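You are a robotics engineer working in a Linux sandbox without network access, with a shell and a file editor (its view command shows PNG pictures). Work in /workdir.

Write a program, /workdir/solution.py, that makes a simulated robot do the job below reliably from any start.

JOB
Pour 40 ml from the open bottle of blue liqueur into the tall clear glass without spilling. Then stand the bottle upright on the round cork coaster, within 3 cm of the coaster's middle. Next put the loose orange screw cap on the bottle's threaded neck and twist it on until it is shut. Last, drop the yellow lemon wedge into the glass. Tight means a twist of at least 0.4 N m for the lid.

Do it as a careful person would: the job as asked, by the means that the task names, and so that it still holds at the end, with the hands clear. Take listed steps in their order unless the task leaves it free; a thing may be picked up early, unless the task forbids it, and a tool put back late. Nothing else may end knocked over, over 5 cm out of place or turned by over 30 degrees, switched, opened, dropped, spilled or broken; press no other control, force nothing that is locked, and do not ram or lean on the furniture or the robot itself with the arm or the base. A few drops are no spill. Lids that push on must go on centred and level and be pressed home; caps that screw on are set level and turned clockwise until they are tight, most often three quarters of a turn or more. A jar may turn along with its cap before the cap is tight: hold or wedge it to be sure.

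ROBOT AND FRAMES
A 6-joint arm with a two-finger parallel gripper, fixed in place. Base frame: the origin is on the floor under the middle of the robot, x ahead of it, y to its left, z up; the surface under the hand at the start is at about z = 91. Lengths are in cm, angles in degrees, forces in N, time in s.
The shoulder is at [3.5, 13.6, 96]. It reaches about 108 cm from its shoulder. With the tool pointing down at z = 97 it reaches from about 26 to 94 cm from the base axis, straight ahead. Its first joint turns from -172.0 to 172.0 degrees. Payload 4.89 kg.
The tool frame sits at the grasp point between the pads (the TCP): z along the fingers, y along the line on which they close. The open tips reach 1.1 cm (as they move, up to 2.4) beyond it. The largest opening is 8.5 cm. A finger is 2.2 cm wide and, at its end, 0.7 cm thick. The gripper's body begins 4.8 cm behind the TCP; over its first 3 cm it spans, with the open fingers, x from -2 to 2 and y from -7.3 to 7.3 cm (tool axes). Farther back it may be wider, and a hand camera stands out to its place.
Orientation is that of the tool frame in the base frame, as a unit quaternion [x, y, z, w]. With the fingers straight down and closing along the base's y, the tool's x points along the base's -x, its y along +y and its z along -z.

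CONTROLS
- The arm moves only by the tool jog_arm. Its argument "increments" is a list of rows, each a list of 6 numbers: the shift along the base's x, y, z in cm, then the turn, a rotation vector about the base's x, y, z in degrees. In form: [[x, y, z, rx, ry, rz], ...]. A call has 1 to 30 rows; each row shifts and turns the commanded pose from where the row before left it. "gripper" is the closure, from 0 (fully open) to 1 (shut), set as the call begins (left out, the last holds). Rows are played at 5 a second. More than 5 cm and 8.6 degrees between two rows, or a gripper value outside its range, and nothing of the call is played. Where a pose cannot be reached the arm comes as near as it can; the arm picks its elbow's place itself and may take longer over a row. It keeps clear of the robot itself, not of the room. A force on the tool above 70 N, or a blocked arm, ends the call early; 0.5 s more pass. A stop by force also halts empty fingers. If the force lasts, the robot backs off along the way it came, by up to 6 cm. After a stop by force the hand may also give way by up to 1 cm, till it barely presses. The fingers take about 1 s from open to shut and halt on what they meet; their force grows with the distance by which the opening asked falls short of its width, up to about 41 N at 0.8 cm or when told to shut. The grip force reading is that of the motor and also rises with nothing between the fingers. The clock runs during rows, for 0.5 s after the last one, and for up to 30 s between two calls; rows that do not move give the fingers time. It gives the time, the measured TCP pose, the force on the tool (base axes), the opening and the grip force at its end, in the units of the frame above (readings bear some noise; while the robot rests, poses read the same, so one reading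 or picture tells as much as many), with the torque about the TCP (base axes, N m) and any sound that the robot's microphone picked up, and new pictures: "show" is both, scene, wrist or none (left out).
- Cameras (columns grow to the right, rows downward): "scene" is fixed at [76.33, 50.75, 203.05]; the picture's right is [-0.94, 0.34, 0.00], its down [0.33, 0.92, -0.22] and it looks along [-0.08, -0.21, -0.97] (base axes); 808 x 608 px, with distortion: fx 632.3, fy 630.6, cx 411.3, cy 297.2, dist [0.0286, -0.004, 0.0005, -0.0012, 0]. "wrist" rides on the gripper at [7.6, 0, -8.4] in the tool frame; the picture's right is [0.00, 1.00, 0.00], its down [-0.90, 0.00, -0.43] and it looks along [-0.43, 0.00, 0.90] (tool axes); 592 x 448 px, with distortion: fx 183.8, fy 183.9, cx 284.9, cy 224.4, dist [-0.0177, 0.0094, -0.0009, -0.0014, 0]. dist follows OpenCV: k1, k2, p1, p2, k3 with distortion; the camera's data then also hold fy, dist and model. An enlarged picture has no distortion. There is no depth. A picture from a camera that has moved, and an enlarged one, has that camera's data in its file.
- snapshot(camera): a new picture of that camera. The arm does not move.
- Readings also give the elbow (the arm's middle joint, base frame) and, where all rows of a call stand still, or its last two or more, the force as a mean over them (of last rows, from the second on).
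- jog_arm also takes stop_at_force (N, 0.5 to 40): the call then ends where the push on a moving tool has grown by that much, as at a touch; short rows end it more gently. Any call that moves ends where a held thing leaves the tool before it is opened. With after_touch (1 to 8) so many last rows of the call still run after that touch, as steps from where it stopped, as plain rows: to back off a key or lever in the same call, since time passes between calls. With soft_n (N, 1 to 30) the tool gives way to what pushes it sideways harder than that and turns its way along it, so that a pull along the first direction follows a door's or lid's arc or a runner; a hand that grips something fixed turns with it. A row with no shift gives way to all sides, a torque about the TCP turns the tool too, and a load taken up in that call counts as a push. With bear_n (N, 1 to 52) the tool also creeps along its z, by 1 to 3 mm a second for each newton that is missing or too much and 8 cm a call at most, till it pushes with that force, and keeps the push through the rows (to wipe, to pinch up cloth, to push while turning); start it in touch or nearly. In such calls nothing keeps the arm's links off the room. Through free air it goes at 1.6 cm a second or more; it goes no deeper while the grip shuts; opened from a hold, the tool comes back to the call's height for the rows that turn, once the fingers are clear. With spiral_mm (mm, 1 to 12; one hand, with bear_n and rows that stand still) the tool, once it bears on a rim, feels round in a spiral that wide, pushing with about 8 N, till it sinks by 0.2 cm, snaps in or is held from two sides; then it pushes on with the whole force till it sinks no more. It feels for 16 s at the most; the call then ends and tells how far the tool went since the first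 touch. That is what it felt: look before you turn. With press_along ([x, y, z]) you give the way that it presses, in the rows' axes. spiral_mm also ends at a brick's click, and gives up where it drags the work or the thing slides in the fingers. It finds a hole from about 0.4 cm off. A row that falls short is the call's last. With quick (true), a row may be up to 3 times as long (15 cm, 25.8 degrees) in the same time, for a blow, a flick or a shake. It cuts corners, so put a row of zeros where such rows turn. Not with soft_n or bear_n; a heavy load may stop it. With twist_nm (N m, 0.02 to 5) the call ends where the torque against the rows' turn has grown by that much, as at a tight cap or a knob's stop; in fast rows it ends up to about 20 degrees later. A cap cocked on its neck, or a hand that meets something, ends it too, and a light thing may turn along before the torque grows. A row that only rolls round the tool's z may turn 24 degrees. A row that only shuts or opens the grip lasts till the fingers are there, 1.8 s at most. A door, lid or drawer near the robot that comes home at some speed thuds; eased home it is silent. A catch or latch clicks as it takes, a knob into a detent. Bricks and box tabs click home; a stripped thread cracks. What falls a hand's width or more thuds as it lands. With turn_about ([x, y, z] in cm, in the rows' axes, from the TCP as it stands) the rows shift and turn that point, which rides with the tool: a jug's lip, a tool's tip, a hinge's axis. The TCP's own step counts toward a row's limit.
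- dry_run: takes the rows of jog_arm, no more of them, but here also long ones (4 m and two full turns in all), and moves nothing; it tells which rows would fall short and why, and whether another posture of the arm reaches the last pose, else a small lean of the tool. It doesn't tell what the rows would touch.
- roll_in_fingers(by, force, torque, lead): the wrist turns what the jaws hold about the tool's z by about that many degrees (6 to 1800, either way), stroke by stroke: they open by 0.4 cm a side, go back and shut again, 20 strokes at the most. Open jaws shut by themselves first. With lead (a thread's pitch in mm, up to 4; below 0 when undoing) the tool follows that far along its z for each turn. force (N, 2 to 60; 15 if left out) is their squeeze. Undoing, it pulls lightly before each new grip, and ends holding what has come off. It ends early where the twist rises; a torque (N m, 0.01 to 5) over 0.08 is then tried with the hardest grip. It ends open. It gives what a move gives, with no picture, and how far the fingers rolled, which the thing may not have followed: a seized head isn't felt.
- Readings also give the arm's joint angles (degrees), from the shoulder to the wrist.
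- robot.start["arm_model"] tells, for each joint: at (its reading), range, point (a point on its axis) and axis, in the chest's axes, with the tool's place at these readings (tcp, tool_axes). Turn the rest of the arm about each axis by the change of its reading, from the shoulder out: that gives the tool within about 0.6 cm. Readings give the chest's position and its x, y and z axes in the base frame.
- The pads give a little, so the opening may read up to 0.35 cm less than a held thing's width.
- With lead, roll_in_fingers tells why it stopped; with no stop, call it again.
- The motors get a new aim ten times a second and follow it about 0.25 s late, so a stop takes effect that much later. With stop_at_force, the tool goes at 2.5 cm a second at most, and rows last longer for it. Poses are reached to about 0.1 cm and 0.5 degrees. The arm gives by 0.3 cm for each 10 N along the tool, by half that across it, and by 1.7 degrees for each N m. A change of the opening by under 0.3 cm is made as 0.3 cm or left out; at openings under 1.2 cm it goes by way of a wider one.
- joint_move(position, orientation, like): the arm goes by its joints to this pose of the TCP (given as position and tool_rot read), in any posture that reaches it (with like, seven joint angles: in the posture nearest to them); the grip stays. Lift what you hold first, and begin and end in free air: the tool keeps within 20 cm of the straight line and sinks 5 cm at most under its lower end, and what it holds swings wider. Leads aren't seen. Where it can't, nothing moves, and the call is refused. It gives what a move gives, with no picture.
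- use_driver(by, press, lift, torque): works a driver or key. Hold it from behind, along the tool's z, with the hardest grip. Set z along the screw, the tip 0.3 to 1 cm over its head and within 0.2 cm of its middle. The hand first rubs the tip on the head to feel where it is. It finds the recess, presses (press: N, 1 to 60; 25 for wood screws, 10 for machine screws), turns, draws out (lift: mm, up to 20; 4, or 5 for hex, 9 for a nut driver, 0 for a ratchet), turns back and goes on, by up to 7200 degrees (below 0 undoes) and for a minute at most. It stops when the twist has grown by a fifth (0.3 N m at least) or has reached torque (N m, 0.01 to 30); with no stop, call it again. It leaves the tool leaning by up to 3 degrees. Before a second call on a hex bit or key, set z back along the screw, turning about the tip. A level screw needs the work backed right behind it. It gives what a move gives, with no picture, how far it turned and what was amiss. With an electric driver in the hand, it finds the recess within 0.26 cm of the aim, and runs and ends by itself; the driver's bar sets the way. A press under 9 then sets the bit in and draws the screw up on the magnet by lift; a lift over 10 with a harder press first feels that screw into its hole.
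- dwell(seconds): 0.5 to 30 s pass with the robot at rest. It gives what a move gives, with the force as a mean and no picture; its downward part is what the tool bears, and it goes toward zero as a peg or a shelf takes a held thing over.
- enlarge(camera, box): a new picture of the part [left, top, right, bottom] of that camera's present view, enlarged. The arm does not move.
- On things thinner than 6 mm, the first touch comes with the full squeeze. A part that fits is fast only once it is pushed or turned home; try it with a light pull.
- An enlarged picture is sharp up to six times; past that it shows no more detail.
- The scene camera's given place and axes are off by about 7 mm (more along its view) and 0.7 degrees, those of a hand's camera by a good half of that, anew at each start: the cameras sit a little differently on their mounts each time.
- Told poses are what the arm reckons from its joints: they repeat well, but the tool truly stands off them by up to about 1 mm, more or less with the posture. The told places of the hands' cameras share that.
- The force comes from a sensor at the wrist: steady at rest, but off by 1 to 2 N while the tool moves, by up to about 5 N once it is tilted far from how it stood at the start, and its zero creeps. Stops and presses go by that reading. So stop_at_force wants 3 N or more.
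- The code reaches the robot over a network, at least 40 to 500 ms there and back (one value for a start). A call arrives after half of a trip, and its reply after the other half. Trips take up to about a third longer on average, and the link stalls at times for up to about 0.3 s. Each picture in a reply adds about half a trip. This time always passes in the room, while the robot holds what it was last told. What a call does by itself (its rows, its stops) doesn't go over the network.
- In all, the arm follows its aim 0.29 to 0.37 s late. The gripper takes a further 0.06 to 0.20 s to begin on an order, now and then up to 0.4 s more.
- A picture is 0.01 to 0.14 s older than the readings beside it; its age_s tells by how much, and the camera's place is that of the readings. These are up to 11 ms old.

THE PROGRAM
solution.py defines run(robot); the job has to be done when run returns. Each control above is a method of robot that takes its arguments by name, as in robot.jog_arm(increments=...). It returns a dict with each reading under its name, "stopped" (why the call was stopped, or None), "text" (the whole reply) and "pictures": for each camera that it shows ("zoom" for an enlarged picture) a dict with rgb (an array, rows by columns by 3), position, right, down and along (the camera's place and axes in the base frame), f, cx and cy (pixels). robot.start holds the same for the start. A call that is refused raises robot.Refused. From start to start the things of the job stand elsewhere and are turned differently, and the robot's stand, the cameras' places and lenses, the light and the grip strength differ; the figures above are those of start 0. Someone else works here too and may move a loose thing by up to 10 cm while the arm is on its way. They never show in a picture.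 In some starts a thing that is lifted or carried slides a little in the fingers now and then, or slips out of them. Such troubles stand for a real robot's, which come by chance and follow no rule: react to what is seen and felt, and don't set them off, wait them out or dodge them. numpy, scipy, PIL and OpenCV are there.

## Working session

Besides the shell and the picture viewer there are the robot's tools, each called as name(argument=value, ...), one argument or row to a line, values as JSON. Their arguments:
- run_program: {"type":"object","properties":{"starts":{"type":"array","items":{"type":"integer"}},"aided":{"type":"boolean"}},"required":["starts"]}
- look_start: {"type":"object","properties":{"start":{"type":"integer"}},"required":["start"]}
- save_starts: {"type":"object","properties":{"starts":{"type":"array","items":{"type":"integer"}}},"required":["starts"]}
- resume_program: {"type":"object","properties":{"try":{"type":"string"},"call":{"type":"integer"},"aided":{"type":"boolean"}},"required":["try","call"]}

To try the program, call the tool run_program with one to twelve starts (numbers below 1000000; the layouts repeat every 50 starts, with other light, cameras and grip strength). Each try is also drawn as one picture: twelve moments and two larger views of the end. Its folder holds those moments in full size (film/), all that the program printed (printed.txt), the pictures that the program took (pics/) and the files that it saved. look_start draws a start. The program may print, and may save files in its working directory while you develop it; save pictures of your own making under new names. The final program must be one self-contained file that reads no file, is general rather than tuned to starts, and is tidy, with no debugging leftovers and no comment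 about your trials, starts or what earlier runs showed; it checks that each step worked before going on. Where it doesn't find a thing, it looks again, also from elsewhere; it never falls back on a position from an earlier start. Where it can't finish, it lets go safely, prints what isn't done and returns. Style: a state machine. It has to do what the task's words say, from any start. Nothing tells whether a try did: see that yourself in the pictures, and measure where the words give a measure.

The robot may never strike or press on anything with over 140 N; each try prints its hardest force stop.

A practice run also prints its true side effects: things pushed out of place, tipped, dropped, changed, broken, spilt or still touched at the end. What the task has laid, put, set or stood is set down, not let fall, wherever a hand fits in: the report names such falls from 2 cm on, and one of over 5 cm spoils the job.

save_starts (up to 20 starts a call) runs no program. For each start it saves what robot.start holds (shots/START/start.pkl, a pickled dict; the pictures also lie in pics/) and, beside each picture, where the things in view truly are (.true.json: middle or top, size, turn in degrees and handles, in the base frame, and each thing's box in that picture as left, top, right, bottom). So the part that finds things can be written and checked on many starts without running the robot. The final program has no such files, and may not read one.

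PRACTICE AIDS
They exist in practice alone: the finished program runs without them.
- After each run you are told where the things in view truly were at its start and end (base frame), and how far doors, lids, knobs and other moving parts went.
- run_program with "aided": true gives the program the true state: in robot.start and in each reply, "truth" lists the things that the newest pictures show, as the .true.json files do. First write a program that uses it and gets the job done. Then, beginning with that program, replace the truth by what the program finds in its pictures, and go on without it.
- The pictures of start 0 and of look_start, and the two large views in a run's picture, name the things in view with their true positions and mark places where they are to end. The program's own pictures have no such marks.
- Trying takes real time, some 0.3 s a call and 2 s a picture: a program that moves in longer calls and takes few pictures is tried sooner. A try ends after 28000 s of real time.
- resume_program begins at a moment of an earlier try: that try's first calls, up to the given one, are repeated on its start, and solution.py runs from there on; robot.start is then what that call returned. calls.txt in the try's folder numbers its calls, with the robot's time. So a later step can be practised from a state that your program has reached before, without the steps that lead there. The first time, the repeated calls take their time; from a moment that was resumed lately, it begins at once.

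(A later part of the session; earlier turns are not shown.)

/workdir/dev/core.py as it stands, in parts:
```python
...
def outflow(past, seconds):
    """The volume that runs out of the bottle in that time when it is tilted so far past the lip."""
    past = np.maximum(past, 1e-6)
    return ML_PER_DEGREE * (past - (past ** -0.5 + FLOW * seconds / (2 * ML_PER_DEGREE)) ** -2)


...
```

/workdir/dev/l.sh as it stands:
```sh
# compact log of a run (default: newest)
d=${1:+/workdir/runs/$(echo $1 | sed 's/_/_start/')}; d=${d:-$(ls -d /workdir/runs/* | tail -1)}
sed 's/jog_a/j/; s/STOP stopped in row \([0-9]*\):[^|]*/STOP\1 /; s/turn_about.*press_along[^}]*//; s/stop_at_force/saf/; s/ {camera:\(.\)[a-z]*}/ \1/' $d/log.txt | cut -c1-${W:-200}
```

View /workdir/dev/m.jpg

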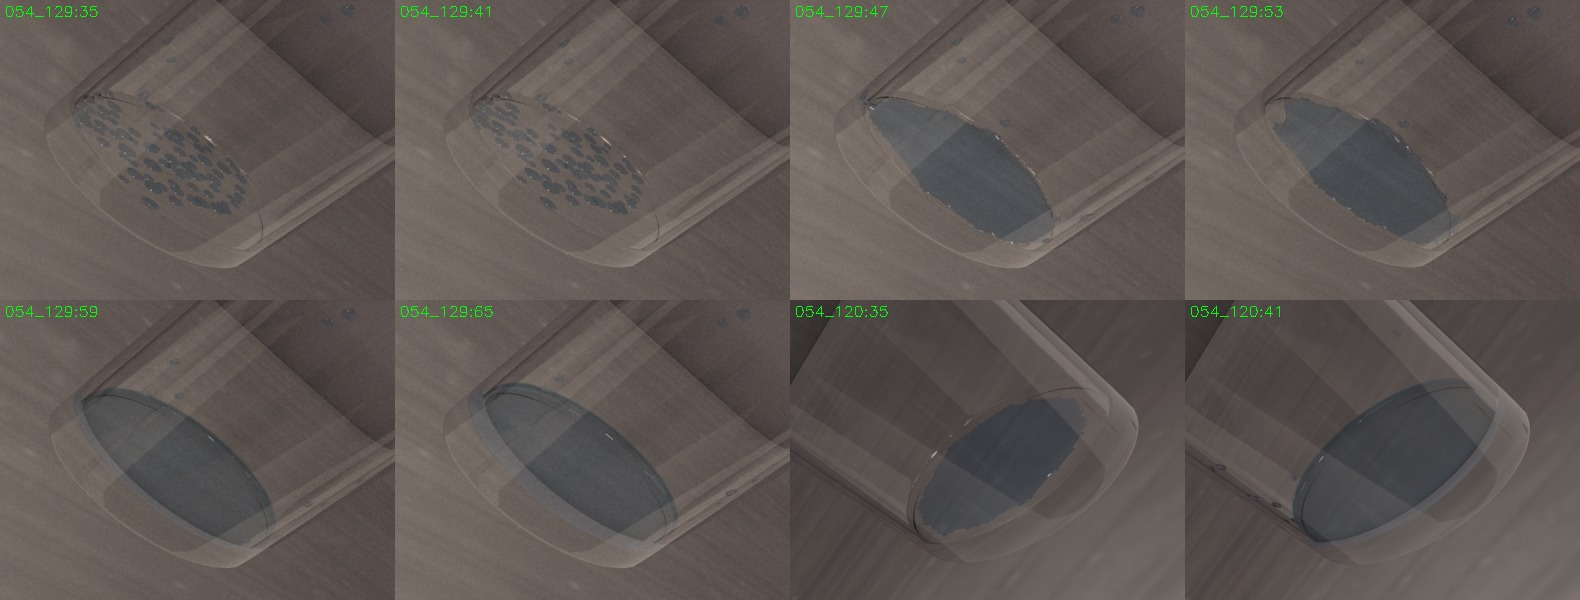

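```bash
cd /workdir/dev; cat > d4.py <<'E'
import glob,re,numpy as np
from core import outflow
from scipy.optimize import least_squares
o=[]
for f in sorted(glob.glob('../runs/04[1-6]_*/log.txt')+glob.glob('../runs/05[1-9]_*/log.txt')+glob.glob('../runs/0[6-9]*/log.txt')):
    T=open(f).read(); D=np.array([l.split()[2:5] for l in T.split('\n') if '> DOSE' in l],float); w=re.findall(r'> weight ([\d.]+)',T)
    if not len(D) or not w or D[-1,2]<30: continue
    t,s,V=D.T; v0=np.r_[0,V[:-1]]; b=least_squares(lambda b:outflow(t-b-v0/46,s)-(V-v0),[t[-1]-1.6],loss='soft_l1').x[0]
    o.append((float(w[0]),b,f.split('/')[2].replace('_start','_')))
o.sort(); print('; '.join('%.1f %.1f %s'%(w,b,n[4:]) for w,b,n in o)); a=np.array([x[:2] for x in o]); p=np.polyfit(*a.T,1); print(p,np.polyval(p,10.4),np.std(a[:,1]-np.polyval(p,a[:,0])))
E
python d4.py; W=210 sh l.sh 054_122 | awk '/STATE draw_c/{p=1} /STATE take_bottle/{p=0} /STATE tighten/{p=1} /STATE take_lemon/{if(n++>0)p=0} p' | sed 's/ T\[[^]]*,/ T/' | cut -c1-175 | head -62
```

```text
9.0 119.5 113; 9.3 84.5 126; 9.3 85.4 105; 9.4 93.2 116; 9.5 85.4 148; 9.5 85.3 18; 9.5 85.8 131; 9.5 85.5 115; 9.6 170.0 8; 9.7 82.3 130; 9.7 88.4 131; 9.7 89.6 100; 9.8 84.7 125; 9.9 85.8 113; 9.9 84.8 121; 10.0 113.5 111; 10.0 142.2 110; 10.1 87.6 101; 10.1 89.5 106; 10.2 95.5 127; 10.2 118.4 128; 10.3 84.0 112; 10.3 84.1 132; 10.3 84.6 128; 10.3 83.9 112; 10.4 165.4 103; 10.5 82.7 123; 10.5 84.2 120; 10.6 84.1 124; 10.8 131.8 117; 10.8 82.8 107; 10.8 144.7 107; 10.9 114.3 102; 10.9 95.4 114; 11.1 82.4 122; 11.2 97.7 100; 11.2 101.9 119; 11.3 81.8 102; 11.3 163.5 122; 11.3 82.3 122; 11.5 81.9 9; 11.6 82.5 122
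[ 1.86430307 79.71869852] 99.10745044148652 24.673133604580208
STATE draw_coaster call 11
  #12 j3 {gripper:0.53} t23.9 p[63.48,4.57,131.01] F[0.07,-0.19,-0.79] T-0.01] g4.04 
  #13 j15 t27.9 p[87.54,30.99,97.69] F[-0.5,-0.8,-0.3] T0.01] g4.04 
  #14 j4 t29.6 p[87.55,30.96,95.17] F[-0.5,0.0,0.3] T-0.03] g4.04  |coaster 78.7,33.8,91.3 y-173 t0
   > MOVED coaster [81.9 28.9 91.3] [78.7 33.8 91.3] tilt 0 hand [87.55, 30.96, 95.17]
  #15 j5 {saf:8} t31.5 p[87.55,30.98,93.64] F[-0.5,-0.7,0.2] T-0.01] g4.04 
  #16 j17 {saf:10} t35.8 p[82.53,29.12,93.68] F[-0.7,-0.4,-0.4] T-0.04] g4.04  |coaster 77.0,34.3,91.3 y-179 t0
   > MOVED coaster [78.7 33.8 91.3] [77.  34.3 91.3] tilt 0 hand [82.53, 29.12, 93.68]
  #17 j8 t38.3 p[87.51,31.01,97.65] F[-0.6,-0.6,-0.5] T-0.03] g4.04 
   > search coaster
  #18 j14 t42.2 p[78.35,3.65,131.01] F[0.5,-0.3,-0.2] T-0.01] g4.04 
  #19 enlar s 
   > found coaster [77.04 34.21] [77.0, 34.3, 91.3]
   > drawn [77.04 34.21] [77.0, 34.3, 91.3]
STATE draw_coaster call 19
  #20 j3 {gripper:0.53} t44.9 p[78.37,3.66,131.0] F[0.34,-0.18,-0.61] T0.0] g4.04 
  #21 j14 t48.8 p[82.34,36.73,97.71] F[-0.4,-0.8,-0.5] T-0.01] g4.04 
  #22 j4 t50.5 p[82.41,36.83,95.16] F[-0.8,-0.6,0.0] T-0.01] g4.04 
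  #23 j5 {saf:8} t52.4 p[82.29,36.75,93.69] F[-0.4,0.2,-0.2] T-0.05] g4.04 
  #24 j13 {saf:10} t55.9 p[79.09,35.11,93.73] F[-0.5,-0.6,-0.1] T-0.03] g4.04  |coaster 74.6,33.1,91.3 y-178 t0
   > MOVED coaster [77.  34.3 91.3] [74.6 33.1 91.3] tilt 0 hand [79.09, 35.11, 93.73]
  #25 j7 t58.2 p[82.28,36.77,97.67] F[-0.7,-0.7,-0.2] T-0.02] g4.04 
   > search coaster
  #26 j14 t62.1 p[75.3,9.54,130.99] F[-0.2,-0.5,0.7] T0.01] g4.04 
  #27 enlar s 
   > found coaster [74.62 32.88] [74.6, 33.1, 91.3]
   > drawn [74.62 32.88] [74.6, 33.1, 91.3]
STATE tighten_cap call 110
  #111 j24 t244.0 p[74.26,32.53,123.45] F[0.3,-0.7,0.2] T-0.01] g8.47 
  #112 j24 t249.7 p[74.09,32.55,124.39] F[-0.4,-0.3,0.1] T-0.03] g8.47 
  #113 enlar w 
   > capped [74.03 32.3 ] [74.2, 32.4, 120.7] 0
  #114 j6 t252.1 p[74.04,32.21,117.49] F[-0.3,-0.2,0.3] T0.0] g8.47 
  #115 j4 t253.8 p[74.08,32.29,117.5] F[-0.6,-0.7,0.4] T0.0] g8.47 
  #116 j7 {saf:6} t255.7 p[74.03,32.29,117.14] F[-0.7,-0.3,0.4] T-0.02] g8.47 STOP6 
  #117 j10 {bear_n:45} t258.6 p[73.9,32.2,117.06] F[2.47,0.79,35.28] T-0.03] g8.47 
  #118 dwell {seconds:0.5} t259.8 p[73.9,32.19,117.06] F[2.23,1.43,44.12] T-0.02] g8.47 
  #119 j13 t263.6 p[73.95,32.31,117.0] F[1.0,-0.2,53.3] T-0.02] g8.47  |cap 74.0,32.3,120.7 y136 t0
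  #120 j13 t267.1 p[73.95,32.35,116.97] F[0.8,1.2,57.0] T0.03] g8.47  |cap 74.0,32.3,120.6 y109 t0
  #121 j13 t270.5 p[73.96,32.4,116.93] F[0.7,0.9,59.0] T0.0] g8.47  |cap 74.0,32.2,120.6 y82 t0
  #122 j13 t274.0 p[74.06,32.4,116.91] F[-0.3,0.3,59.2] T0.02] g8.47  |cap 74.0,32.2,120.6 y55 t0
  #123 j13 t277.5 p[74.06,32.38,116.88] F[2.5,-0.2,59.8] T0.03] g8.47  |cap 73.9,32.2,120.5 y28 t0
  #124 j13 t281.0 p[74.15,32.34,116.85] F[1.8,-0.7,58.8] T0.21] g8.47  |bottle 73.9,32.2,106.5 y97 t0 |cap 73.9,32.2,120.5 y2 t0
  #125 j13 t284.5 p[74.2,32.27,116.86] F[-0.3,-0.7,58.9] T0.34] g8.47  |bottle 74.0,32.2,106.5 y93 t0 |coaster 74.5,32.9,91.3 y180 t0 |cap 74.0,32.2,120.5 y-11 t0
  #126 j13 t288.0 p[74.22,32.22,116.84] F[-0.7,-1.9,61.2] T0.4] g8.47  |bottle 73.9,32.1,106.5 y86 t0 |cap 73.9,32.1,120.5 y-23 t0
  #127 j13 t291.4 p[74.17,32.19,116.84] F[-2.2,-1.9,58.0] T0.45] g8.47  |bottle 73.9,32.2,106.5 y77 t0 |coaster 74.5,32.9,91.3 y177 t0 |cap 73.9,32.2,120.5 y-36 t0
  #128 j13 t294.9 p[74.02,32.03,116.84] F[-1.6,-3.0,61.1] T0.41] g8.47  |bottle 73.7,32.0,106.5 y64 t0 |cap 73.7,32.0,120.5 y-49 t0
  #129 j13 t298.4 p[73.92,31.96,116.83] F[-2.9,-2.4,60.4] T0.43] g8.47  |bottle 73.7,32.0,106.5 y51 t0 |coaster 74.5,32.9,91.3 y174 t0 |cap 73.7,32.0,120.5 y-61 t0
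   > twists [ 0.   -0.02  0.03  0.    0.02  0.03  0.21  0.34  0.4   0.45  0.41  0.43] proud -0.07000000000000739
  #130 j5 t300.3 p[74.16,32.04,116.97] F[-1.7,-1.5,6.7] T-0.02] g8.47 
  #131 j5 t302.2 p[74.21,32.07,116.99] F[-0.4,-0.9,-0.3] T-0.03] g8.47 
  #132 j6 t304.3 p[74.22,32.41,124.44] F[-0.5,-0.3,-0.2] T-0.05] g8.47 
  #133 enlar w 
   > capped [73.63 31.92] [73.7, 32.0, 120.5] 0
STATE take_lemon call 133
  #134 snaps s 
  #135 j3 {gripper:0.47} t307.3 p[74.22,32.41,124.43] F[-0.51,-0.2,-0.39] T-0.05] g4.49 
  #136 j20 t312.5 p[80.67,26.55,123.57] F[-0.6,-0.7,0.2] T-0.02] g4.49 heard: thud  |bottle 94.2,30.8,94.7 y-121 t90 |coaster 74.2,32.9,91.3 y172 t0 |lemon 99.5,25.1,91.9 y126
   > MOVED bottle [ 73.7  32.  106.5] [94.2 30.8 94.7] tilt 90 hand [80.67, 26.55, 123.57]
   > MOVED lemon [96.9 23.4 91.9] [99.5 25.1 91.9] tilt 0 hand [80.67, 26.55, 123.57]
   > MOVED cap [ 73.7  32.  120.5] [106.2  23.6  94.7] tilt 90 hand [80.67, 26.55, 123.57]
  #137 j20 t317.4 p[95.57,23.67,99.89] F[-1.1,-0.6,0.0] T0.0] g4.49  |bottle 93.2,29.2,94.6 y-121 t90 |cap 105.3,22.0,94.6 y-121 t90
```

```bash
cd /workdir/dev; wc -l src/*.py; cat src/a_head.py src/b_room.py
```

```text
  164 src/a_head.py
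  442 src/b_room.py
  267 src/c_vision.py
  126 src/d_robot.py
  575 src/e_job.py
 1574 total
"""Pour a measure of liqueur, stand and cap the bottle, and garnish the glass.

The fixed camera finds the things and notices when they are moved. The hand camera, calibrated on
the coaster, gives the places that the fingers go to, and the level in the glass. Lengths are in cm,
angles in degrees, forces in N, torques in N m and volumes in ml.
"""
import copy
import itertools
from collections import Counter

import cv2
import numpy as np
from numpy.linalg import norm
from scipy.ndimage import maximum_filter1d
from scipy.optimize import least_squares
from scipy.spatial.transform import Rotation, Slerp

# The job.
MEASURE = 40.0
TIGHT = 0.4

# The things.
COUNTER = 91.0
COASTER_RADIUS, COASTER_HEIGHT = 5.0, 0.6
BOTTLE_RADIUS, BOTTLE_HEIGHT = 3.7, 29.8
MOUTH_RADIUS = 1.27
COLLAR_RADIUS, COLLAR_FOOT, COLLAR_TOP = 1.73, 27.15, 27.5
CAP_RADIUS, CAP_HEIGHT = 1.75, 2.4
CAPPED_HEIGHT = 30.1
RIM_RADIUS, GLASS_HEIGHT = 3.05, 15.0
BORE_RADIUS, GLASS_FLOOR, MENISCUS = 2.85, 1.2, 0.08
FILM = 3.5  # the volume that just covers the glass's floor
WEDGE_LENGTH, WEDGE_WIDTH, WEDGE_HEIGHT = 4.8, 2.1, 1.8

# The liqueur runs at FLOW * (degrees past the tilt that brings it to the lip) ** 1.5 ml a second.
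FLOW, ML_PER_DEGREE = 3.8, 46.0

# The arm and its hand.
BASE = np.array([6.0, 0.0, 96.0])
STAND = [(6.0, 0.0, 8.0, 12.0), (-7.5, -22.0, 8.5, 150.0)]  # its foot and the mast behind it: x, y, radius, height
UPPER_ARM, FOREARM, WRIST_SIDE, WRIST_OUT, HAND = 42.5, 39.2, 13.4, 10.0, 24.2
JOINT_RANGE = np.array([[-167, -92, 4, -63, -166, -172], [167, 109, 161, 270, 166, 172]])
OPEN, FINGER_TIP, FINGER_HALF_WIDTH, PALM = 8.5, 2.35, 1.1, 4.8
# The posture of the wrist is the sign of the fifth joint; a SIDEWAYS hand takes the one with the wrist on top.
OVERHAND, FLIPPED, SIDEWAYS = 1, -1, 0
IN_LINE = 13.0  # this near to zero, the fifth joint is only driven across, with the other joints at rest
PALM_REACH, PALM_PUSH = 77.5, 60.0  # how far out the palm lies flat on the bottle's cap, and how hard it presses
ACROSS, ASKEW = 4.5, 6.3  # openings round the wedge: across it, or askew where there is no room for that
HOVER = 2.6  # the held cap's height above the mouth while the hand camera looks at the two
BOTTLE_GRIPS = (12.0, 0), (16.3, 0), (16.3, 12), (16.3, 22)  # height above the foot, pitch of the fingers

X, Y, UP = np.eye(3)
STILL = [0.0] * 6


class Trouble(Exception):
    """A step could not be carried through."""


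# ---------------------------------------------------------------- geometry

def turn(axis, degrees):
    return Rotation.from_rotvec(np.asarray(axis) * degrees, degrees=True).as_matrix()


def turn_between(first, second):
    """Rotation vector that takes the first axes to the second."""
    return Rotation.from_matrix(second @ np.swapaxes(first, -1, -2)).as_rotvec(degrees=True)


def heading(azimuth):
    return turn(UP, azimuth) @ X


def azimuth_of(vector):
    return np.degrees(np.arctan2(vector[1], vector[0]))


def at(spot, height):
    """The point that high above the counter at a spot."""
    return np.array([spot[0], spot[1], COUNTER + height])


def downward(azimuth, lean=0.0):
    """Fingers down with the camera towards the azimuth; a lean swings the fingers that way."""
    return turn(UP, azimuth) @ turn(Y, -lean) @ np.diag([1.0, -1.0, -1.0])


def level(azimuth):
    """Fingers level and pointing along the azimuth, with the camera on top."""
    return downward(azimuth, 90)


def skeleton(joints):
    """Tool place, tool axes and the points along the arm, for one or many sets of joint angles."""
    swing, shoulder, bend, pitch, yaw, roll = np.radians(np.moveaxis(joints, -1, 0))[..., None]
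    ahead = np.cos(swing) * X + np.sin(swing) * Y
    left = np.cross(UP, ahead)

    def tilted(angle):
        return np.sin(angle) * ahead + np.cos(angle) * UP

    elbow = BASE + UPPER_ARM * tilted(shoulder)
    first = elbow + FOREARM * tilted(shoulder + bend)
    second = first + WRIST_SIDE * left
    back, out = tilted(shoulder + bend - pitch), tilted(shoulder + bend - pitch + np.pi / 2)
    third = second + WRIST_OUT * out
    z, across = np.cos(yaw) * left - np.sin(yaw) * back, np.sin(yaw) * left + np.cos(yaw) * back
    x = np.sin(roll) * across - np.cos(roll) * out
    points = BASE + WRIST_SIDE * left, elbow + WRIST_SIDE * left, elbow, first, second, third
    return third + HAND * z, np.stack([x, np.cross(z, x), z], -1), np.stack(points, -2)


def joints_for(place, axes, posture):
    """Joint angles that reach a pose with the elbow up, or None."""
    wrist = place - HAND * axes[:, 2] - BASE
    if norm(wrist[:2]) < WRIST_SIDE + 3:
        return None
    swing = azimuth_of(wrist) - np.degrees(np.arcsin(WRIST_SIDE / norm(wrist[:2])))
    plane = turn(UP, swing)
    wrist, z = wrist @ plane, axes[:, 2] @ plane
    posture = posture or (FLIPPED if z[0] > 0 else OVERHAND)
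    tilt = np.arctan2(-posture * z[0], -posture * z[2])
    out, up = wrist[0] - WRIST_OUT * np.cos(tilt), wrist[2] + WRIST_OUT * np.sin(tilt)
    stretch = (out ** 2 + up ** 2 - UPPER_ARM ** 2 - FOREARM ** 2) / (2 * UPPER_ARM * FOREARM)
    if abs(stretch) > 1:
        return None
    bend = np.arccos(stretch)
    shoulder = np.arctan2(out, up) - np.arctan2(FOREARM * np.sin(bend), UPPER_ARM + FOREARM * stretch)
    yaw = posture * np.arccos(np.clip(z[1], -1, 1))
    joints = np.r_[swing, np.degrees([shoulder, bend, shoulder + bend - tilt, yaw]), 0.0]
    joints[3] = (joints[3] + 76) % 360 - 76
    joints[5] = azimuth_of(axes[:, 0] @ skeleton(joints)[1])
    return joints if (joints > JOINT_RANGE[0]).all() and (joints < JOINT_RANGE[1]).all() else None


def raised(joints, height, pull):
    """The same turn of the wrist, with the tool at least that high and drawn in by `pull`."""
    place, _, points = skeleton(joints)
    out, _, up = (points[3] - BASE) @ turn(UP, joints[0])
    reach = UPPER_ARM + FOREARM - 1.5
    up = min(up + max(height - place[2], 0), reach - 10)
    out = min(max(out - pull, min(out, 30)), np.sqrt(reach ** 2 - up ** 2))
    stretch = (out ** 2 + up ** 2 - UPPER_ARM ** 2 - FOREARM ** 2) / (2 * UPPER_ARM * FOREARM)
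    bend = np.arccos(np.clip(stretch, -1, 1))
    shoulder = np.arctan2(out, up) - np.arctan2(FOREARM * np.sin(bend), UPPER_ARM + FOREARM * stretch)
    shoulder, bend = np.degrees([shoulder, bend])
    pitch = joints[3] + shoulder + bend - joints[1] - joints[2]
    return np.array([joints[0], shoulder, bend, pitch, joints[4], joints[5]])


def between(corners, step):
    """Joint angles along straight legs through the corners, at most `step` apart."""
    legs = [np.linspace(a, b, int(abs(b - a).max() / step) + 2)[1:] for a, b in zip(corners, corners[1:])]
    return np.vstack([corners[0], *legs])


def joint_path(corners, step):
    """The way that the arm takes through the corners: it changes the wrist's posture in one step."""
    path = between(corners, step)
    path[1:-1, 4] = np.copysign(np.maximum(abs(path[1:-1, 4]), IN_LINE), path[1:-1, 4])
    return path


# ---------------------------------------------------------------- room and planning

def hand_balls(gap, load):
    """Balls (x, y, z, radius) in the tool frame round the hand, with those of the load that it holds."""
    half, tip = gap / 2, np.interp(gap, [3.4, 5, 7.3, OPEN], [FINGER_TIP, 2.15, 1.55, 1.1])
    finger = [(half + 0.3, tip - 1.1, 1.1), (half + 0.6, -1.3, 1.4), (half + 1.2, -3.6, 1.9),
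              (4.2 + 0.3 * half, -6.3, 2.1), (3.8, -9.0, 2.6)]
    balls = [(0, side * y, z, radius) for y, z, radius in finger for side in (-1, 1)]
    balls += [(0, 0, -7.6, 2.7), (0, 0, -10.5, 4.1), (0, 0, -14.5, 4.3), (0, 0, -19, 4.7), (0, 0, -24.2, 5.8),
              (-3.9, 0, -9.4, 2.0), (-3.9, 0, -12, 2.0), (8.0, 0, -9.7, 3.1)]
    return np.array([*balls, *load])


ARM_BALLS = [  # the point of the skeleton, the share of the way from it to the next, and the radius
    *[(0, share, 6.5) for share in (0.2, 0.4, 0.6, 0.8, 1.0)], (1, -0.15, 7.0), (2, 0, 6.5),
    *[(2, share, 5.3) for share in (0.17, 0.33, 0.5, 0.67, 0.83)],
    *[(3, share, 5.5) for share in (-0.19, 0.15, 0.55)], *[(4, share, 5.5) for share in (-0.25, 0.3, 1.0)]]
ARM_SHARES = np.array([np.eye(6)[point] * (1 - share) + np.eye(6)[point + 1] * share for point, share, _ in ARM_BALLS])
ARM_RADII = np.array(ARM_BALLS)[:, 2]
BIG_LINKS = 11  # the first so many balls lie where the hand could swing into its own arm
SMALL_LOAD = ((-1, 0, 1.2, 1.3), (1, 0, 1.2, 1.3))

POSTS = {  # upright cylinders (radius, height) round each thing
    "bottle": [(4.3, 20.0), (3.2, 22.5), (2.4, 31.0)],
    "glass": [(3.7, GLASS_HEIGHT)],
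    "coaster": [(COASTER_RADIUS, COASTER_HEIGHT)],
    "cap": [(CAP_RADIUS, CAP_HEIGHT)],
    "lemon": [(WEDGE_LENGTH / 2, WEDGE_HEIGHT)],
    "lime": [(WEDGE_LENGTH / 2, WEDGE_HEIGHT)],
}


class Room:
    """Where the things stand, and which moves keep clear of them.

    Walls run along the counter's edges, so the rectangle in those directions round everything that
    has stood in the room is free of them. Moves are chosen to stay inside it.
    """

    def __init__(self, eye):
        self.eye = eye
        self.spots = {}
        self.edges = np.eye(2)
        self.filled = [(*BASE[:2], 25.0)]

    def put(self, name, spot):
        self.spots[name] = np.array(spot[:2], float)
        self.filled.append((*spot[:2], POSTS[name][0][0] + 1.5))

    def free(self, spot, but):
        """The distance from a spot to the nearest thing but one."""
        return min(norm(spot - other) - POSTS[name][0][0] for name, other in self.spots.items() if name != but)

    def balls(self, joints, gap, load):
        place, axes, points = skeleton(np.atleast_2d(joints))
        hand = hand_balls(gap, load)
        centres = place[:, None] + hand[:, :3] @ np.swapaxes(axes, 1, 2)
        return np.concatenate([ARM_SHARES @ points, centres], 1), np.r_[ARM_RADII, hand[:, 3]]

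    def note_arm(self, joints, gap):
        centres, radii = self.balls(joints, gap, ())
        self.filled += [(x, y, radius) for (x, y, _), radius in zip(centres[0], radii)]

    def clearance(self, joints, gap, load=(), handled=()):
        """For each set of joint angles: the least gap to a thing, and the reach past the free rectangle."""
        centres, radii = self.balls(joints, gap, load)
        posts = np.array(STAND + [(*spot, *post) for name, spot in self.spots.items() if name not in handled
                                  for post in POSTS[name]])
        beside = norm(centres[:, :, None, :2] - posts[:, :2], axis=-1) - posts[:, 2]
        above = centres[:, :, None, 2] - COUNTER - posts[:, 3]
        gaps = np.where((beside > 0) & (above > 0), np.hypot(beside, above), np.maximum(beside, above))
        gaps[:, :BIG_LINKS, 0] = np.inf
        gaps = np.minimum(gaps.min(-1), centres[..., 2] - COUNTER) - radii
        own = norm(centres[:, len(ARM_RADII):, None] - centres[:, None, :BIG_LINKS], axis=-1)
        own -= radii[len(ARM_RADII):, None] + radii[:BIG_LINKS]

        filled = np.array(self.filled)
        inside, ours = filled[:, :2] @ self.edges, centres[..., :2] @ self.edges
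        low, high = (inside - filled[:, 2:]).min(0), (inside + filled[:, 2:]).max(0)
        past = np.maximum(low - ours, ours - high).max(-1) + radii
        return np.minimum(gaps.min(1), own.min((1, 2))), past.max(1).clip(0)

    def hidden(self, joints, gap, load, point, radius):
        """How deeply the arm stands in the fixed camera's view of a disc."""
        centres, radii = self.balls(joints, gap, load)
        sight = (self.eye - point) / norm(self.eye - point)
        along = np.maximum((centres - point) @ sight, 0)
        return max(0.0, (radii + radius - norm(centres - point - along[..., None] * sight, axis=-1)).max())

    def cost(self, poses, posture, gap, load=(), handled=(), margin=2.5):
        """How awkward a run of poses is: infinite if one is out of reach or touches something."""
        joints = []
        for pose in poses:
            joints.append(joints_for(*pose, posture))
            if joints[-1] is None:
                return np.inf
        joints = np.array(joints)
        gaps, past = self.clearance(joints, gap, load, handled)
        if gaps.min() < -0.3 or abs(np.diff(joints, axis=0)).max(initial=0) > 100 or np.ptp(np.sign(joints[:, 4])):
            return np.inf
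        wrist_in_line = np.maximum(abs(abs(joints[:, 4]) - 90) - 55, 0).max()
        stretched = np.maximum(abs(joints[:, 2] - 85) - 62, 0).max()
        return 3 * np.maximum(margin - gaps, 0).mean() ** 2 + 2 * past.max() + 0.4 * wrist_in_line + 0.3 * stretched

    def aside(self, joints, gap, load, point, radius):
        """Joint angles, not far from these, that leave the fixed camera's view of a disc free."""
        def options():
            for swing, height, pull in itertools.product(range(-60, 61, 10), (40, 50), (0, 15, 30, 45)):
                goal = raised(joints + swing * np.eye(6)[0], COUNTER + height, pull)
                if (goal > JOINT_RANGE[0]).all() and (goal < JOINT_RANGE[1]).all():
                    gaps, past = self.clearance(goal, gap, load)
                    yield 5 * max(4 - gaps[0], 0) + 2 * past[0] + self.hidden(goal, gap, load, point, radius) \
                        + norm(goal - joints) / 40, goal
        return cheapest(options(), "no place to stand aside")

    def route(self, start, goal, gap, load, upright):
        """Corners of a path in joint space that keeps clear of everything, and the load upright if asked."""
        margin = np.minimum(self.clearance(np.array([start, goal]), gap, load)[0] - 0.2, 3.5)
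        ends, (first, _), _ = skeleton(np.array([start, goal]))

        def cost(path):
            joints = joint_path(path, 2.5)
            if np.ptp(np.sign(joints[:, 4])):
                joints = between(joints, 2.6)
            if (joints < JOINT_RANGE[0] - 3).any() or (joints > JOINT_RANGE[1] + 3).any():
                return np.inf
            gaps, past = self.clearance(joints, gap, load)
            place, axes, _ = skeleton(joints)
            tilt = upright * np.degrees(np.arccos(np.clip(axes[:, 2] @ first[2], -1, 1))).max()
            wanted = np.minimum(margin + 0.25 * norm(place[:, None] - ends, axis=-1), 3.5).min(1)
            if tilt > 30 or (gaps < np.minimum(wanted, 1.0) - 0.5).any():
                return np.inf
            return norm(np.diff(place, axis=0), axis=1).sum() / 10 + len(joints) / 20 + tilt / 10 \
                + 8 * np.maximum(wanted - gaps, 0).max() + 2 * past.max()

        least, path = min(((cost(path), path) for path in paths_between(start, goal)), key=lambda option: option[0])
        return path if np.isfinite(least) else explore(start, goal, lambda *leg: cost(leg) < 35)


def paths_between(start, goal):
    """Ways between two sets of joint angles: direct, or raised and drawn in."""
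    yield [start, goal]
< truncated lines 314-329 >
...nch[-1] + (target - branch[-1]) * min(chance.uniform(10, 60) / norm(target - branch[-1]), 1)
        wrist = (skeleton(node)[2][-1] - BASE) @ heading(node[0])
        if abs(node[4]) > IN_LINE and node[2] > 15 and wrist > 20 and free(branch[-1], node):
            other = min(trees[1 - side], key=lambda path: norm(path[-1] - node))
            trees[side].append([*branch, node])
            if free(node, other[-1]):
                rest, path = [*branch, node, *other[::-1]][::-1 if side else 1], [start]
                while len(rest) > 1:
                    rest = rest[max((k for k in range(2, len(rest)) if free(rest[0], rest[k])), default=1):]
                    path.append(rest[0])
                return path
    raise Trouble("no clear way for the arm")


def cheapest(options, trouble):
    cost, choice = min(options, key=lambda option: option[0], default=(np.inf, None))
    if not np.isfinite(cost):
        raise Trouble(trouble)
    return choice


def azimuths(spot):
    """Directions for a level hand at a spot, with a small cost for turning away from the robot's own."""
    return [(abs(off) / 60, azimuth_of(spot - BASE[:2]) + off) for off in range(-96, 113, 8)]


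def plan_overview(room, spot):
    """A pose from which the hand camera looks down on a part of the counter."""
    def options():
        outward = azimuth_of(spot - BASE[:2])
        for height, lean in itertools.product((26, 38), (0, 20, 40)):
            axes = downward(outward + 180, -lean)
            pose = at(spot, height) - height * np.tan(np.radians(lean + 10)) * heading(outward), axes
            yield room.cost([pose], OVERHAND, OPEN, margin=6) + lean / 10 + height / 10, pose
    return cheapest(options(), "no place to look from")


def plan_calibration(room):
    """Two heights over the coaster, and at each two turns of the hand half a circle apart."""
    def options():
        spot = room.spots["coaster"]
        inward = np.r_[BASE[:2] - spot, 0] / norm(BASE[:2] - spot)
        for azimuth, (low, high), shift in itertools.product(
                azimuth_of(inward) + np.arange(-15, 166, 30), ((7, 21), (11, 24), (18, 33), (31, 40)),
                range(0, 360, 60)):
            aside = heading(shift)
            places = at(spot, high) + 6 * aside + 0.2 * high * inward, at(spot, low) + 0.2 * low * (aside + inward)
            poses = [(place, downward(azimuth - roll)) for roll in range(0, 181, 30) for place in places]
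            yield room.cost(poses, OVERHAND, OPEN, margin=5) + low / 3, (places, azimuth)
    return cheapest(options(), "no room to look at the coaster")


class Grip:
    """How the hand holds the bottle: so high above its foot, with the fingers pitched down so far.

    The bottle's own axes have their origin at the grip, x towards the mouth and y the same as the tool's.
    """

    def __init__(self, height, pitch):
        self.height, self.pitch = height, pitch

    def tool(self, axes):
        """The tool's axes for the given axes of the bottle."""
        return axes @ turn(Y, -self.pitch)

    def load(self):
        balls = [(x, 0, 0, 3.9) for x in (3.9, 7, 10, 13, 16, 18.5)] + [(x, 0, 0, 1.8) for x in (24, 26.2, 28.4)]
        balls += [(1, y, z, 1.2) for y, z in ((2.8, 0), (-2.8, 0), (0, 2.8), (0, -2.8))]
        return [(*turn(Y, self.pitch) @ (x - self.height, y, z), radius) for x, y, z, radius in balls]

    def pose(self, spot, azimuth, base, short=0.0):
        """The hand at a bottle whose foot is `base` above the counter, or so far short of it."""
        return at(spot, base + self.height) - short * heading(azimuth), self.tool(level(azimuth))

    def approach(self, spot, azimuth, base):
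        """The poses from which the hand camera sees the collar, short of the bottle, and round it."""
        return [self.pose(spot, azimuth, base + 29 - self.height, 7.5), self.pose(spot, azimuth, base, 7.5),
                self.pose(spot, azimuth, base)]


def hold_options(room, spot, base, grip):
    """Costs and azimuths for the hand round a bottle at a spot."""
    for extra, azimuth in azimuths(spot):
        lifted = [grip.pose(spot, azimuth, base + rise) for rise in (3, 6)]
        yield extra + room.cost(grip.approach(spot, azimuth, base), SIDEWAYS, OPEN, (), ["bottle"]) \
            + room.cost(lifted, SIDEWAYS, 7.3, grip.load(), ["bottle"]), azimuth


def plan_bottle_grip(room, base):
    """The grip and the azimuth to take the bottle with, such that it can also be stood on the coaster."""
    def options():
        for rank, (height, pitch) in enumerate(BOTTLE_GRIPS):
            grip = Grip(height, pitch)
            taking, azimuth = min(hold_options(room, room.spots["bottle"], base, grip))
            standing, _ = min(hold_options(room, room.spots["coaster"], COASTER_HEIGHT, grip))
            yield 2.5 * rank + taking + min(standing, 1000), (grip, azimuth)
    return cheapest(options(), "no way to have the hand round the bottle")


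class Pour:
    """Poses that tip the held bottle sideways over the glass; it begins to run at about the tilt `flowing`."""

    BACK = 16.0

    def __init__(self, glass, grip, azimuth, side, flowing):
        self.glass, self.grip, self.azimuth, self.side, self.flowing = glass, grip, azimuth, side, flowing

    def axes(self, tilt):
        return level(self.azimuth) @ turn(UP, self.side * tilt)

    def pose(self, tilt, back=0.0):
        """The pose at a tilt, drawn so far back from the glass."""
        lip = (BOTTLE_HEIGHT - self.grip.height) * X + self.side * MOUTH_RADIUS * Y
        target = at(self.glass, GLASS_HEIGHT + 2.0) - 0.6 * self.side * level(self.azimuth)[:, 1]
        place = target - self.axes(max(tilt, self.flowing)) @ lip - back * heading(self.azimuth)
        lowest = self.grip.height * np.cos(np.radians(tilt)) + BOTTLE_RADIUS * np.sin(np.radians(tilt))
        place[2] = max(place[2], COUNTER + lowest + 4.0)
        return place, self.grip.tool(self.axes(tilt))

    def ready(self, back=0.0):
        """Tipped, but well short of running. Drawn back by BACK, the hand camera sees the level."""
        return self.pose(self.flowing - 22, back)


def plan_pour(room, grip, flowing):
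    def options():
        glass = room.spots["glass"]
        for (extra, azimuth), side in itertools.product(azimuths(glass), (1, -1)):
            pour = Pour(glass, grip, azimuth, side, flowing)
            poses = [pour.pose(0, Pour.BACK), pour.pose(30, Pour.BACK), pour.ready(Pour.BACK),
                     pour.ready(Pour.BACK / 2), pour.ready(), pour.pose(flowing + 5)]
            cost = room.cost(poses, SIDEWAYS, 7.3, grip.load(), ["glass"])
            if np.isfinite(cost):
                joints = joints_for(*poses[4], SIDEWAYS)
                yield extra + cost + room.hidden(joints, 7.3, (), at(glass, GLASS_HEIGHT + 2), 4.0), pour
    return cheapest(options(), "no way to tip the bottle over the glass")


def outflow(past, seconds):
    """The volume that runs out of the bottle in that time when it is tilted so far past the lip."""
    past = np.maximum(past, 1e-6)
    return ML_PER_DEGREE * (past - (past ** -0.5 + FLOW * seconds / (2 * ML_PER_DEGREE)) ** -2)


def fit_brim(doses, guess):
    """The tilt at which the unpoured liqueur reached the lip, from doses (tilt, seconds, volume before, after)."""
    brims = guess + np.arange(-3, 8, 0.02)
    misfit = 0.2 * (brims - guess) ** 2
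    for tilt, seconds, before, after in doses:
        expected, got = outflow(tilt - brims - before / ML_PER_DEGREE, seconds), after - before
        misfit = 0.75 * misfit + ((expected - got) / (1 + 0.05 * (expected + abs(got)))) ** 2
    return brims[misfit.argmin()]


def palm_pose(spot, azimuth, above=0.0):
    """The open hand with its palm on the cap of the bottle that stands on the coaster."""
    return at(spot, COASTER_HEIGHT + CAPPED_HEIGHT - PALM + above), downward(azimuth)


def plan_palm(room):
    """The azimuth that leaves most room to turn clockwise, and the hand's joint angles clear above the cap."""
    def options():
        spot = room.spots["bottle"]
        across = heading(azimuth_of(spot - BASE[:2]) - 90)
        for azimuth, lean in itertools.product(range(0, 360, 10), (0, 10, 20, 30)):
            place, axes = palm_pose(spot, azimuth, 7.5)
            low = joints_for(*palm_pose(spot, azimuth, 0.6), OVERHAND)
            high = joints_for(place, turn(across, lean) @ axes, OVERHAND)
            if low is not None and high is not None and high[2] > 12 and abs(high[5] - low[5]) < 30:
                yield low[5] + 3 * lean, (azimuth, high)
    return cheapest(options(), "the palm does not reach the cap")


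def plan_drawing(room):
    """Poses for the fingertips behind the coaster, before and after they draw it within the palm's reach."""
    def options():
        spot = room.spots["coaster"]
        inward = azimuth_of(BASE[:2] - spot)
        for way, length, back, lean in itertools.product(
                inward + np.arange(-45, 46, 15), np.arange(1.2, 15, 0.8), (1, -1), (0, 20, 40)):
            spare = PALM_REACH - norm(spot + length * heading(way)[:2] - BASE[:2])
            if spare > 0.3:
                axes = downward(way + 90 + 90 * back, back * lean)
                touching = 5.7 - lean / 100  # how far behind its middle the fingers meet the coaster's edge
                poses = [pinch_poses(spot + (shift - touching) * heading(way)[:2], axes, 4.0, 0.1)[1]
                         for shift in (-0.9, length)]
                crowding = max(COASTER_RADIUS + 1 - room.free(spot + length * heading(way)[:2], "coaster"), 0)
                yield room.cost(poses, OVERHAND, 4.0, (), ["coaster"]) + 5 * crowding + max(1.5 - spare, 0) \
                    + length / 5 + lean / 10 + 20 * (length > 4.5), poses
    return cheapest(options(), "no way to draw the coaster nearer")


def cap_pose(spot, cap, axes, above):
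    """The hand with the foot of the cap, given in the tool frame, so far above the standing bottle's mouth."""
    return at(spot, COASTER_HEIGHT + BOTTLE_HEIGHT + above) - axes @ cap, axes


def plan_screwing(room, lean, cap):
    """For fingers that lean so on the cap: the cost, the azimuth to begin at and how far one stroke turns."""
    spot = room.spots["bottle"]
    options = [(np.inf, 0, 0)]
    for azimuth in azimuth_of(BASE[:2] - spot) + np.arange(-40, 181, 10):
        cost = room.cost([cap_pose(spot, cap, downward(azimuth, lean), HOVER)], OVERHAND, 3.5, SMALL_LOAD, ["bottle"])
        stroke = 0
        while stroke < 320 and np.isfinite(cost):
            poses = [cap_pose(spot, cap, downward(azimuth - angle, lean), -1.5) for angle in (stroke, stroke + 20)]
            if room.cost(poses, OVERHAND, 5.0, (), ["bottle"]) > cost + 12:
                break
            stroke += 20
        if stroke >= 60:
            options.append((cost + abs(lean) / 2 + (320 - stroke) / 25, azimuth, stroke))
    return min(options)


def pinch_poses(spot, axes, gap, floor):
    """A pose from which the hand camera sees a low thing, and the pinch with the pads' lowest corner at `floor`."""
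    corner = FINGER_TIP * -axes[2, 2] + FINGER_HALF_WIDTH * abs(axes[2, 0]) + (gap / 2 + 0.7) * abs(axes[2, 1])
    place = at(spot, 0) - (FINGER_TIP - 0.9) * axes[:, 2]
    place[2] = COUNTER + floor + corner
    return [(place + 2.5 * UP - 3.5 * axes[:, 2], axes), (place, axes)]


def plan_cap_grip(room):
    """The posture, azimuth and lean of a grip on the cap with which it can also be screwed on."""
    def options():
        spot = room.spots["cap"]
        for lean in (0, -10, 10, -20, 20, -30, 30):
            place, axes = pinch_poses(spot, downward(0, lean), 5.5, 0.5)[1]
            screwing = plan_screwing(room, lean, (at(spot, -0.5) - place) @ axes)[0]
            for off, posture in itertools.product(range(-160, 161, 20), (OVERHAND, FLIPPED)):
                azimuth = azimuth_of(BASE[:2] - spot) + off
                poses = pinch_poses(spot, downward(azimuth, lean), 5.5, 0.5)
                yield screwing + room.cost(poses, posture, 5.5, (), ["cap"]) + abs(off) / 200 - posture, \
                    (posture, azimuth, lean)
    return cheapest(options(), "no way to take the cap")


def lemon_grips(room, lengthwise, failed=()):
    """Costs, with the posture, axes and opening, of pinches on the wedge; those like a failed one cost more."""
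    for posture, skew, back, lean, bank in itertools.product(
            (OVERHAND, FLIPPED), (0, -12, 12, -24, 24, -45, 45, -68, 68), (0, 180), range(-56, 57, 7), (0, -7, 7)):
        axes, gap = downward(lengthwise + back + skew, lean) @ turn(X, bank), ACROSS if abs(skew) < 30 else ASKEW
        yield room.cost(pinch_poses(room.spots["lemon"], axes, gap, 0.2), posture, gap, (), ["lemon"]) \
            + (skew / 6) ** 2 + max(lean / 8, -lean / 5) + abs(bank) - posture \
            + sum(4 * (norm(turn_between(axes, other)) < 10) for other in failed), (posture, axes, gap)


def with_bottle_stood(room):
    later = copy.copy(room)
    later.spots = {**room.spots, "bottle": room.spots["coaster"]}
    return later


def bottle_would_block_lemon(room, lengthwise):
    now, later = (min(cost for cost, _ in lemon_grips(stage, lengthwise)) for stage in (room, with_bottle_stood(room)))
    return later > max(12, now + 1)


def plan_laying(room, held):
    """A free spot among the things for the wedge, and joint angles that lay it as the axes `held` took it."""
    later, inside = with_bottle_stood(room), np.array(list(room.spots.values())) @ room.edges
    spots = np.array(list(itertools.product(*np.linspace(inside.min(0), inside.max(0), 9).T))) @ room.edges.T

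    def options():
        for spot, angle in itertools.product(spots, range(-180, 180, 30)):
            poses = pinch_poses(spot, turn(UP, angle) @ held, ACROSS, 0.2)
            again = pinch_poses(spot, downward(azimuth_of(poses[1][1][:, 1]) + 90), ACROSS, 0.2)
            yield room.cost(poses, OVERHAND, ACROSS) + later.cost(again, OVERHAND, ACROSS, margin=5) + abs(angle) / 180 \
                + 3 * max(8 - room.free(spot, "lemon"), 0), (spot, joints_for(*poses[1], OVERHAND))
    return cheapest(options(), "no place to lay the wedge")


def plan_drop(room, middle, lengthwise):
    """A pose that holds the wedge over the glass, end down if it can; the wedge is given in the tool frame."""
    def options():
        glass = room.spots["glass"]
        for posture, off, lean in itertools.product((OVERHAND, FLIPPED), range(-170, 181, 10), range(-80, 81, 10)):
            axes = downward(azimuth_of(glass - BASE[:2]) + off, lean)
            slope = np.degrees(np.arcsin(min(abs(axes[2] @ lengthwise), 1)))
            place = at(glass, GLASS_HEIGHT + 1.8 + slope / 90) - axes @ middle
            yield room.cost([(place, axes), (place + 5 * UP, axes)], posture, ACROSS) \
                + max(70 - slope, 0) / 5 + abs(lean) / 40 - posture, (posture, place, axes)
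    return cheapest(options(), "no way to hold the wedge over the glass")
```

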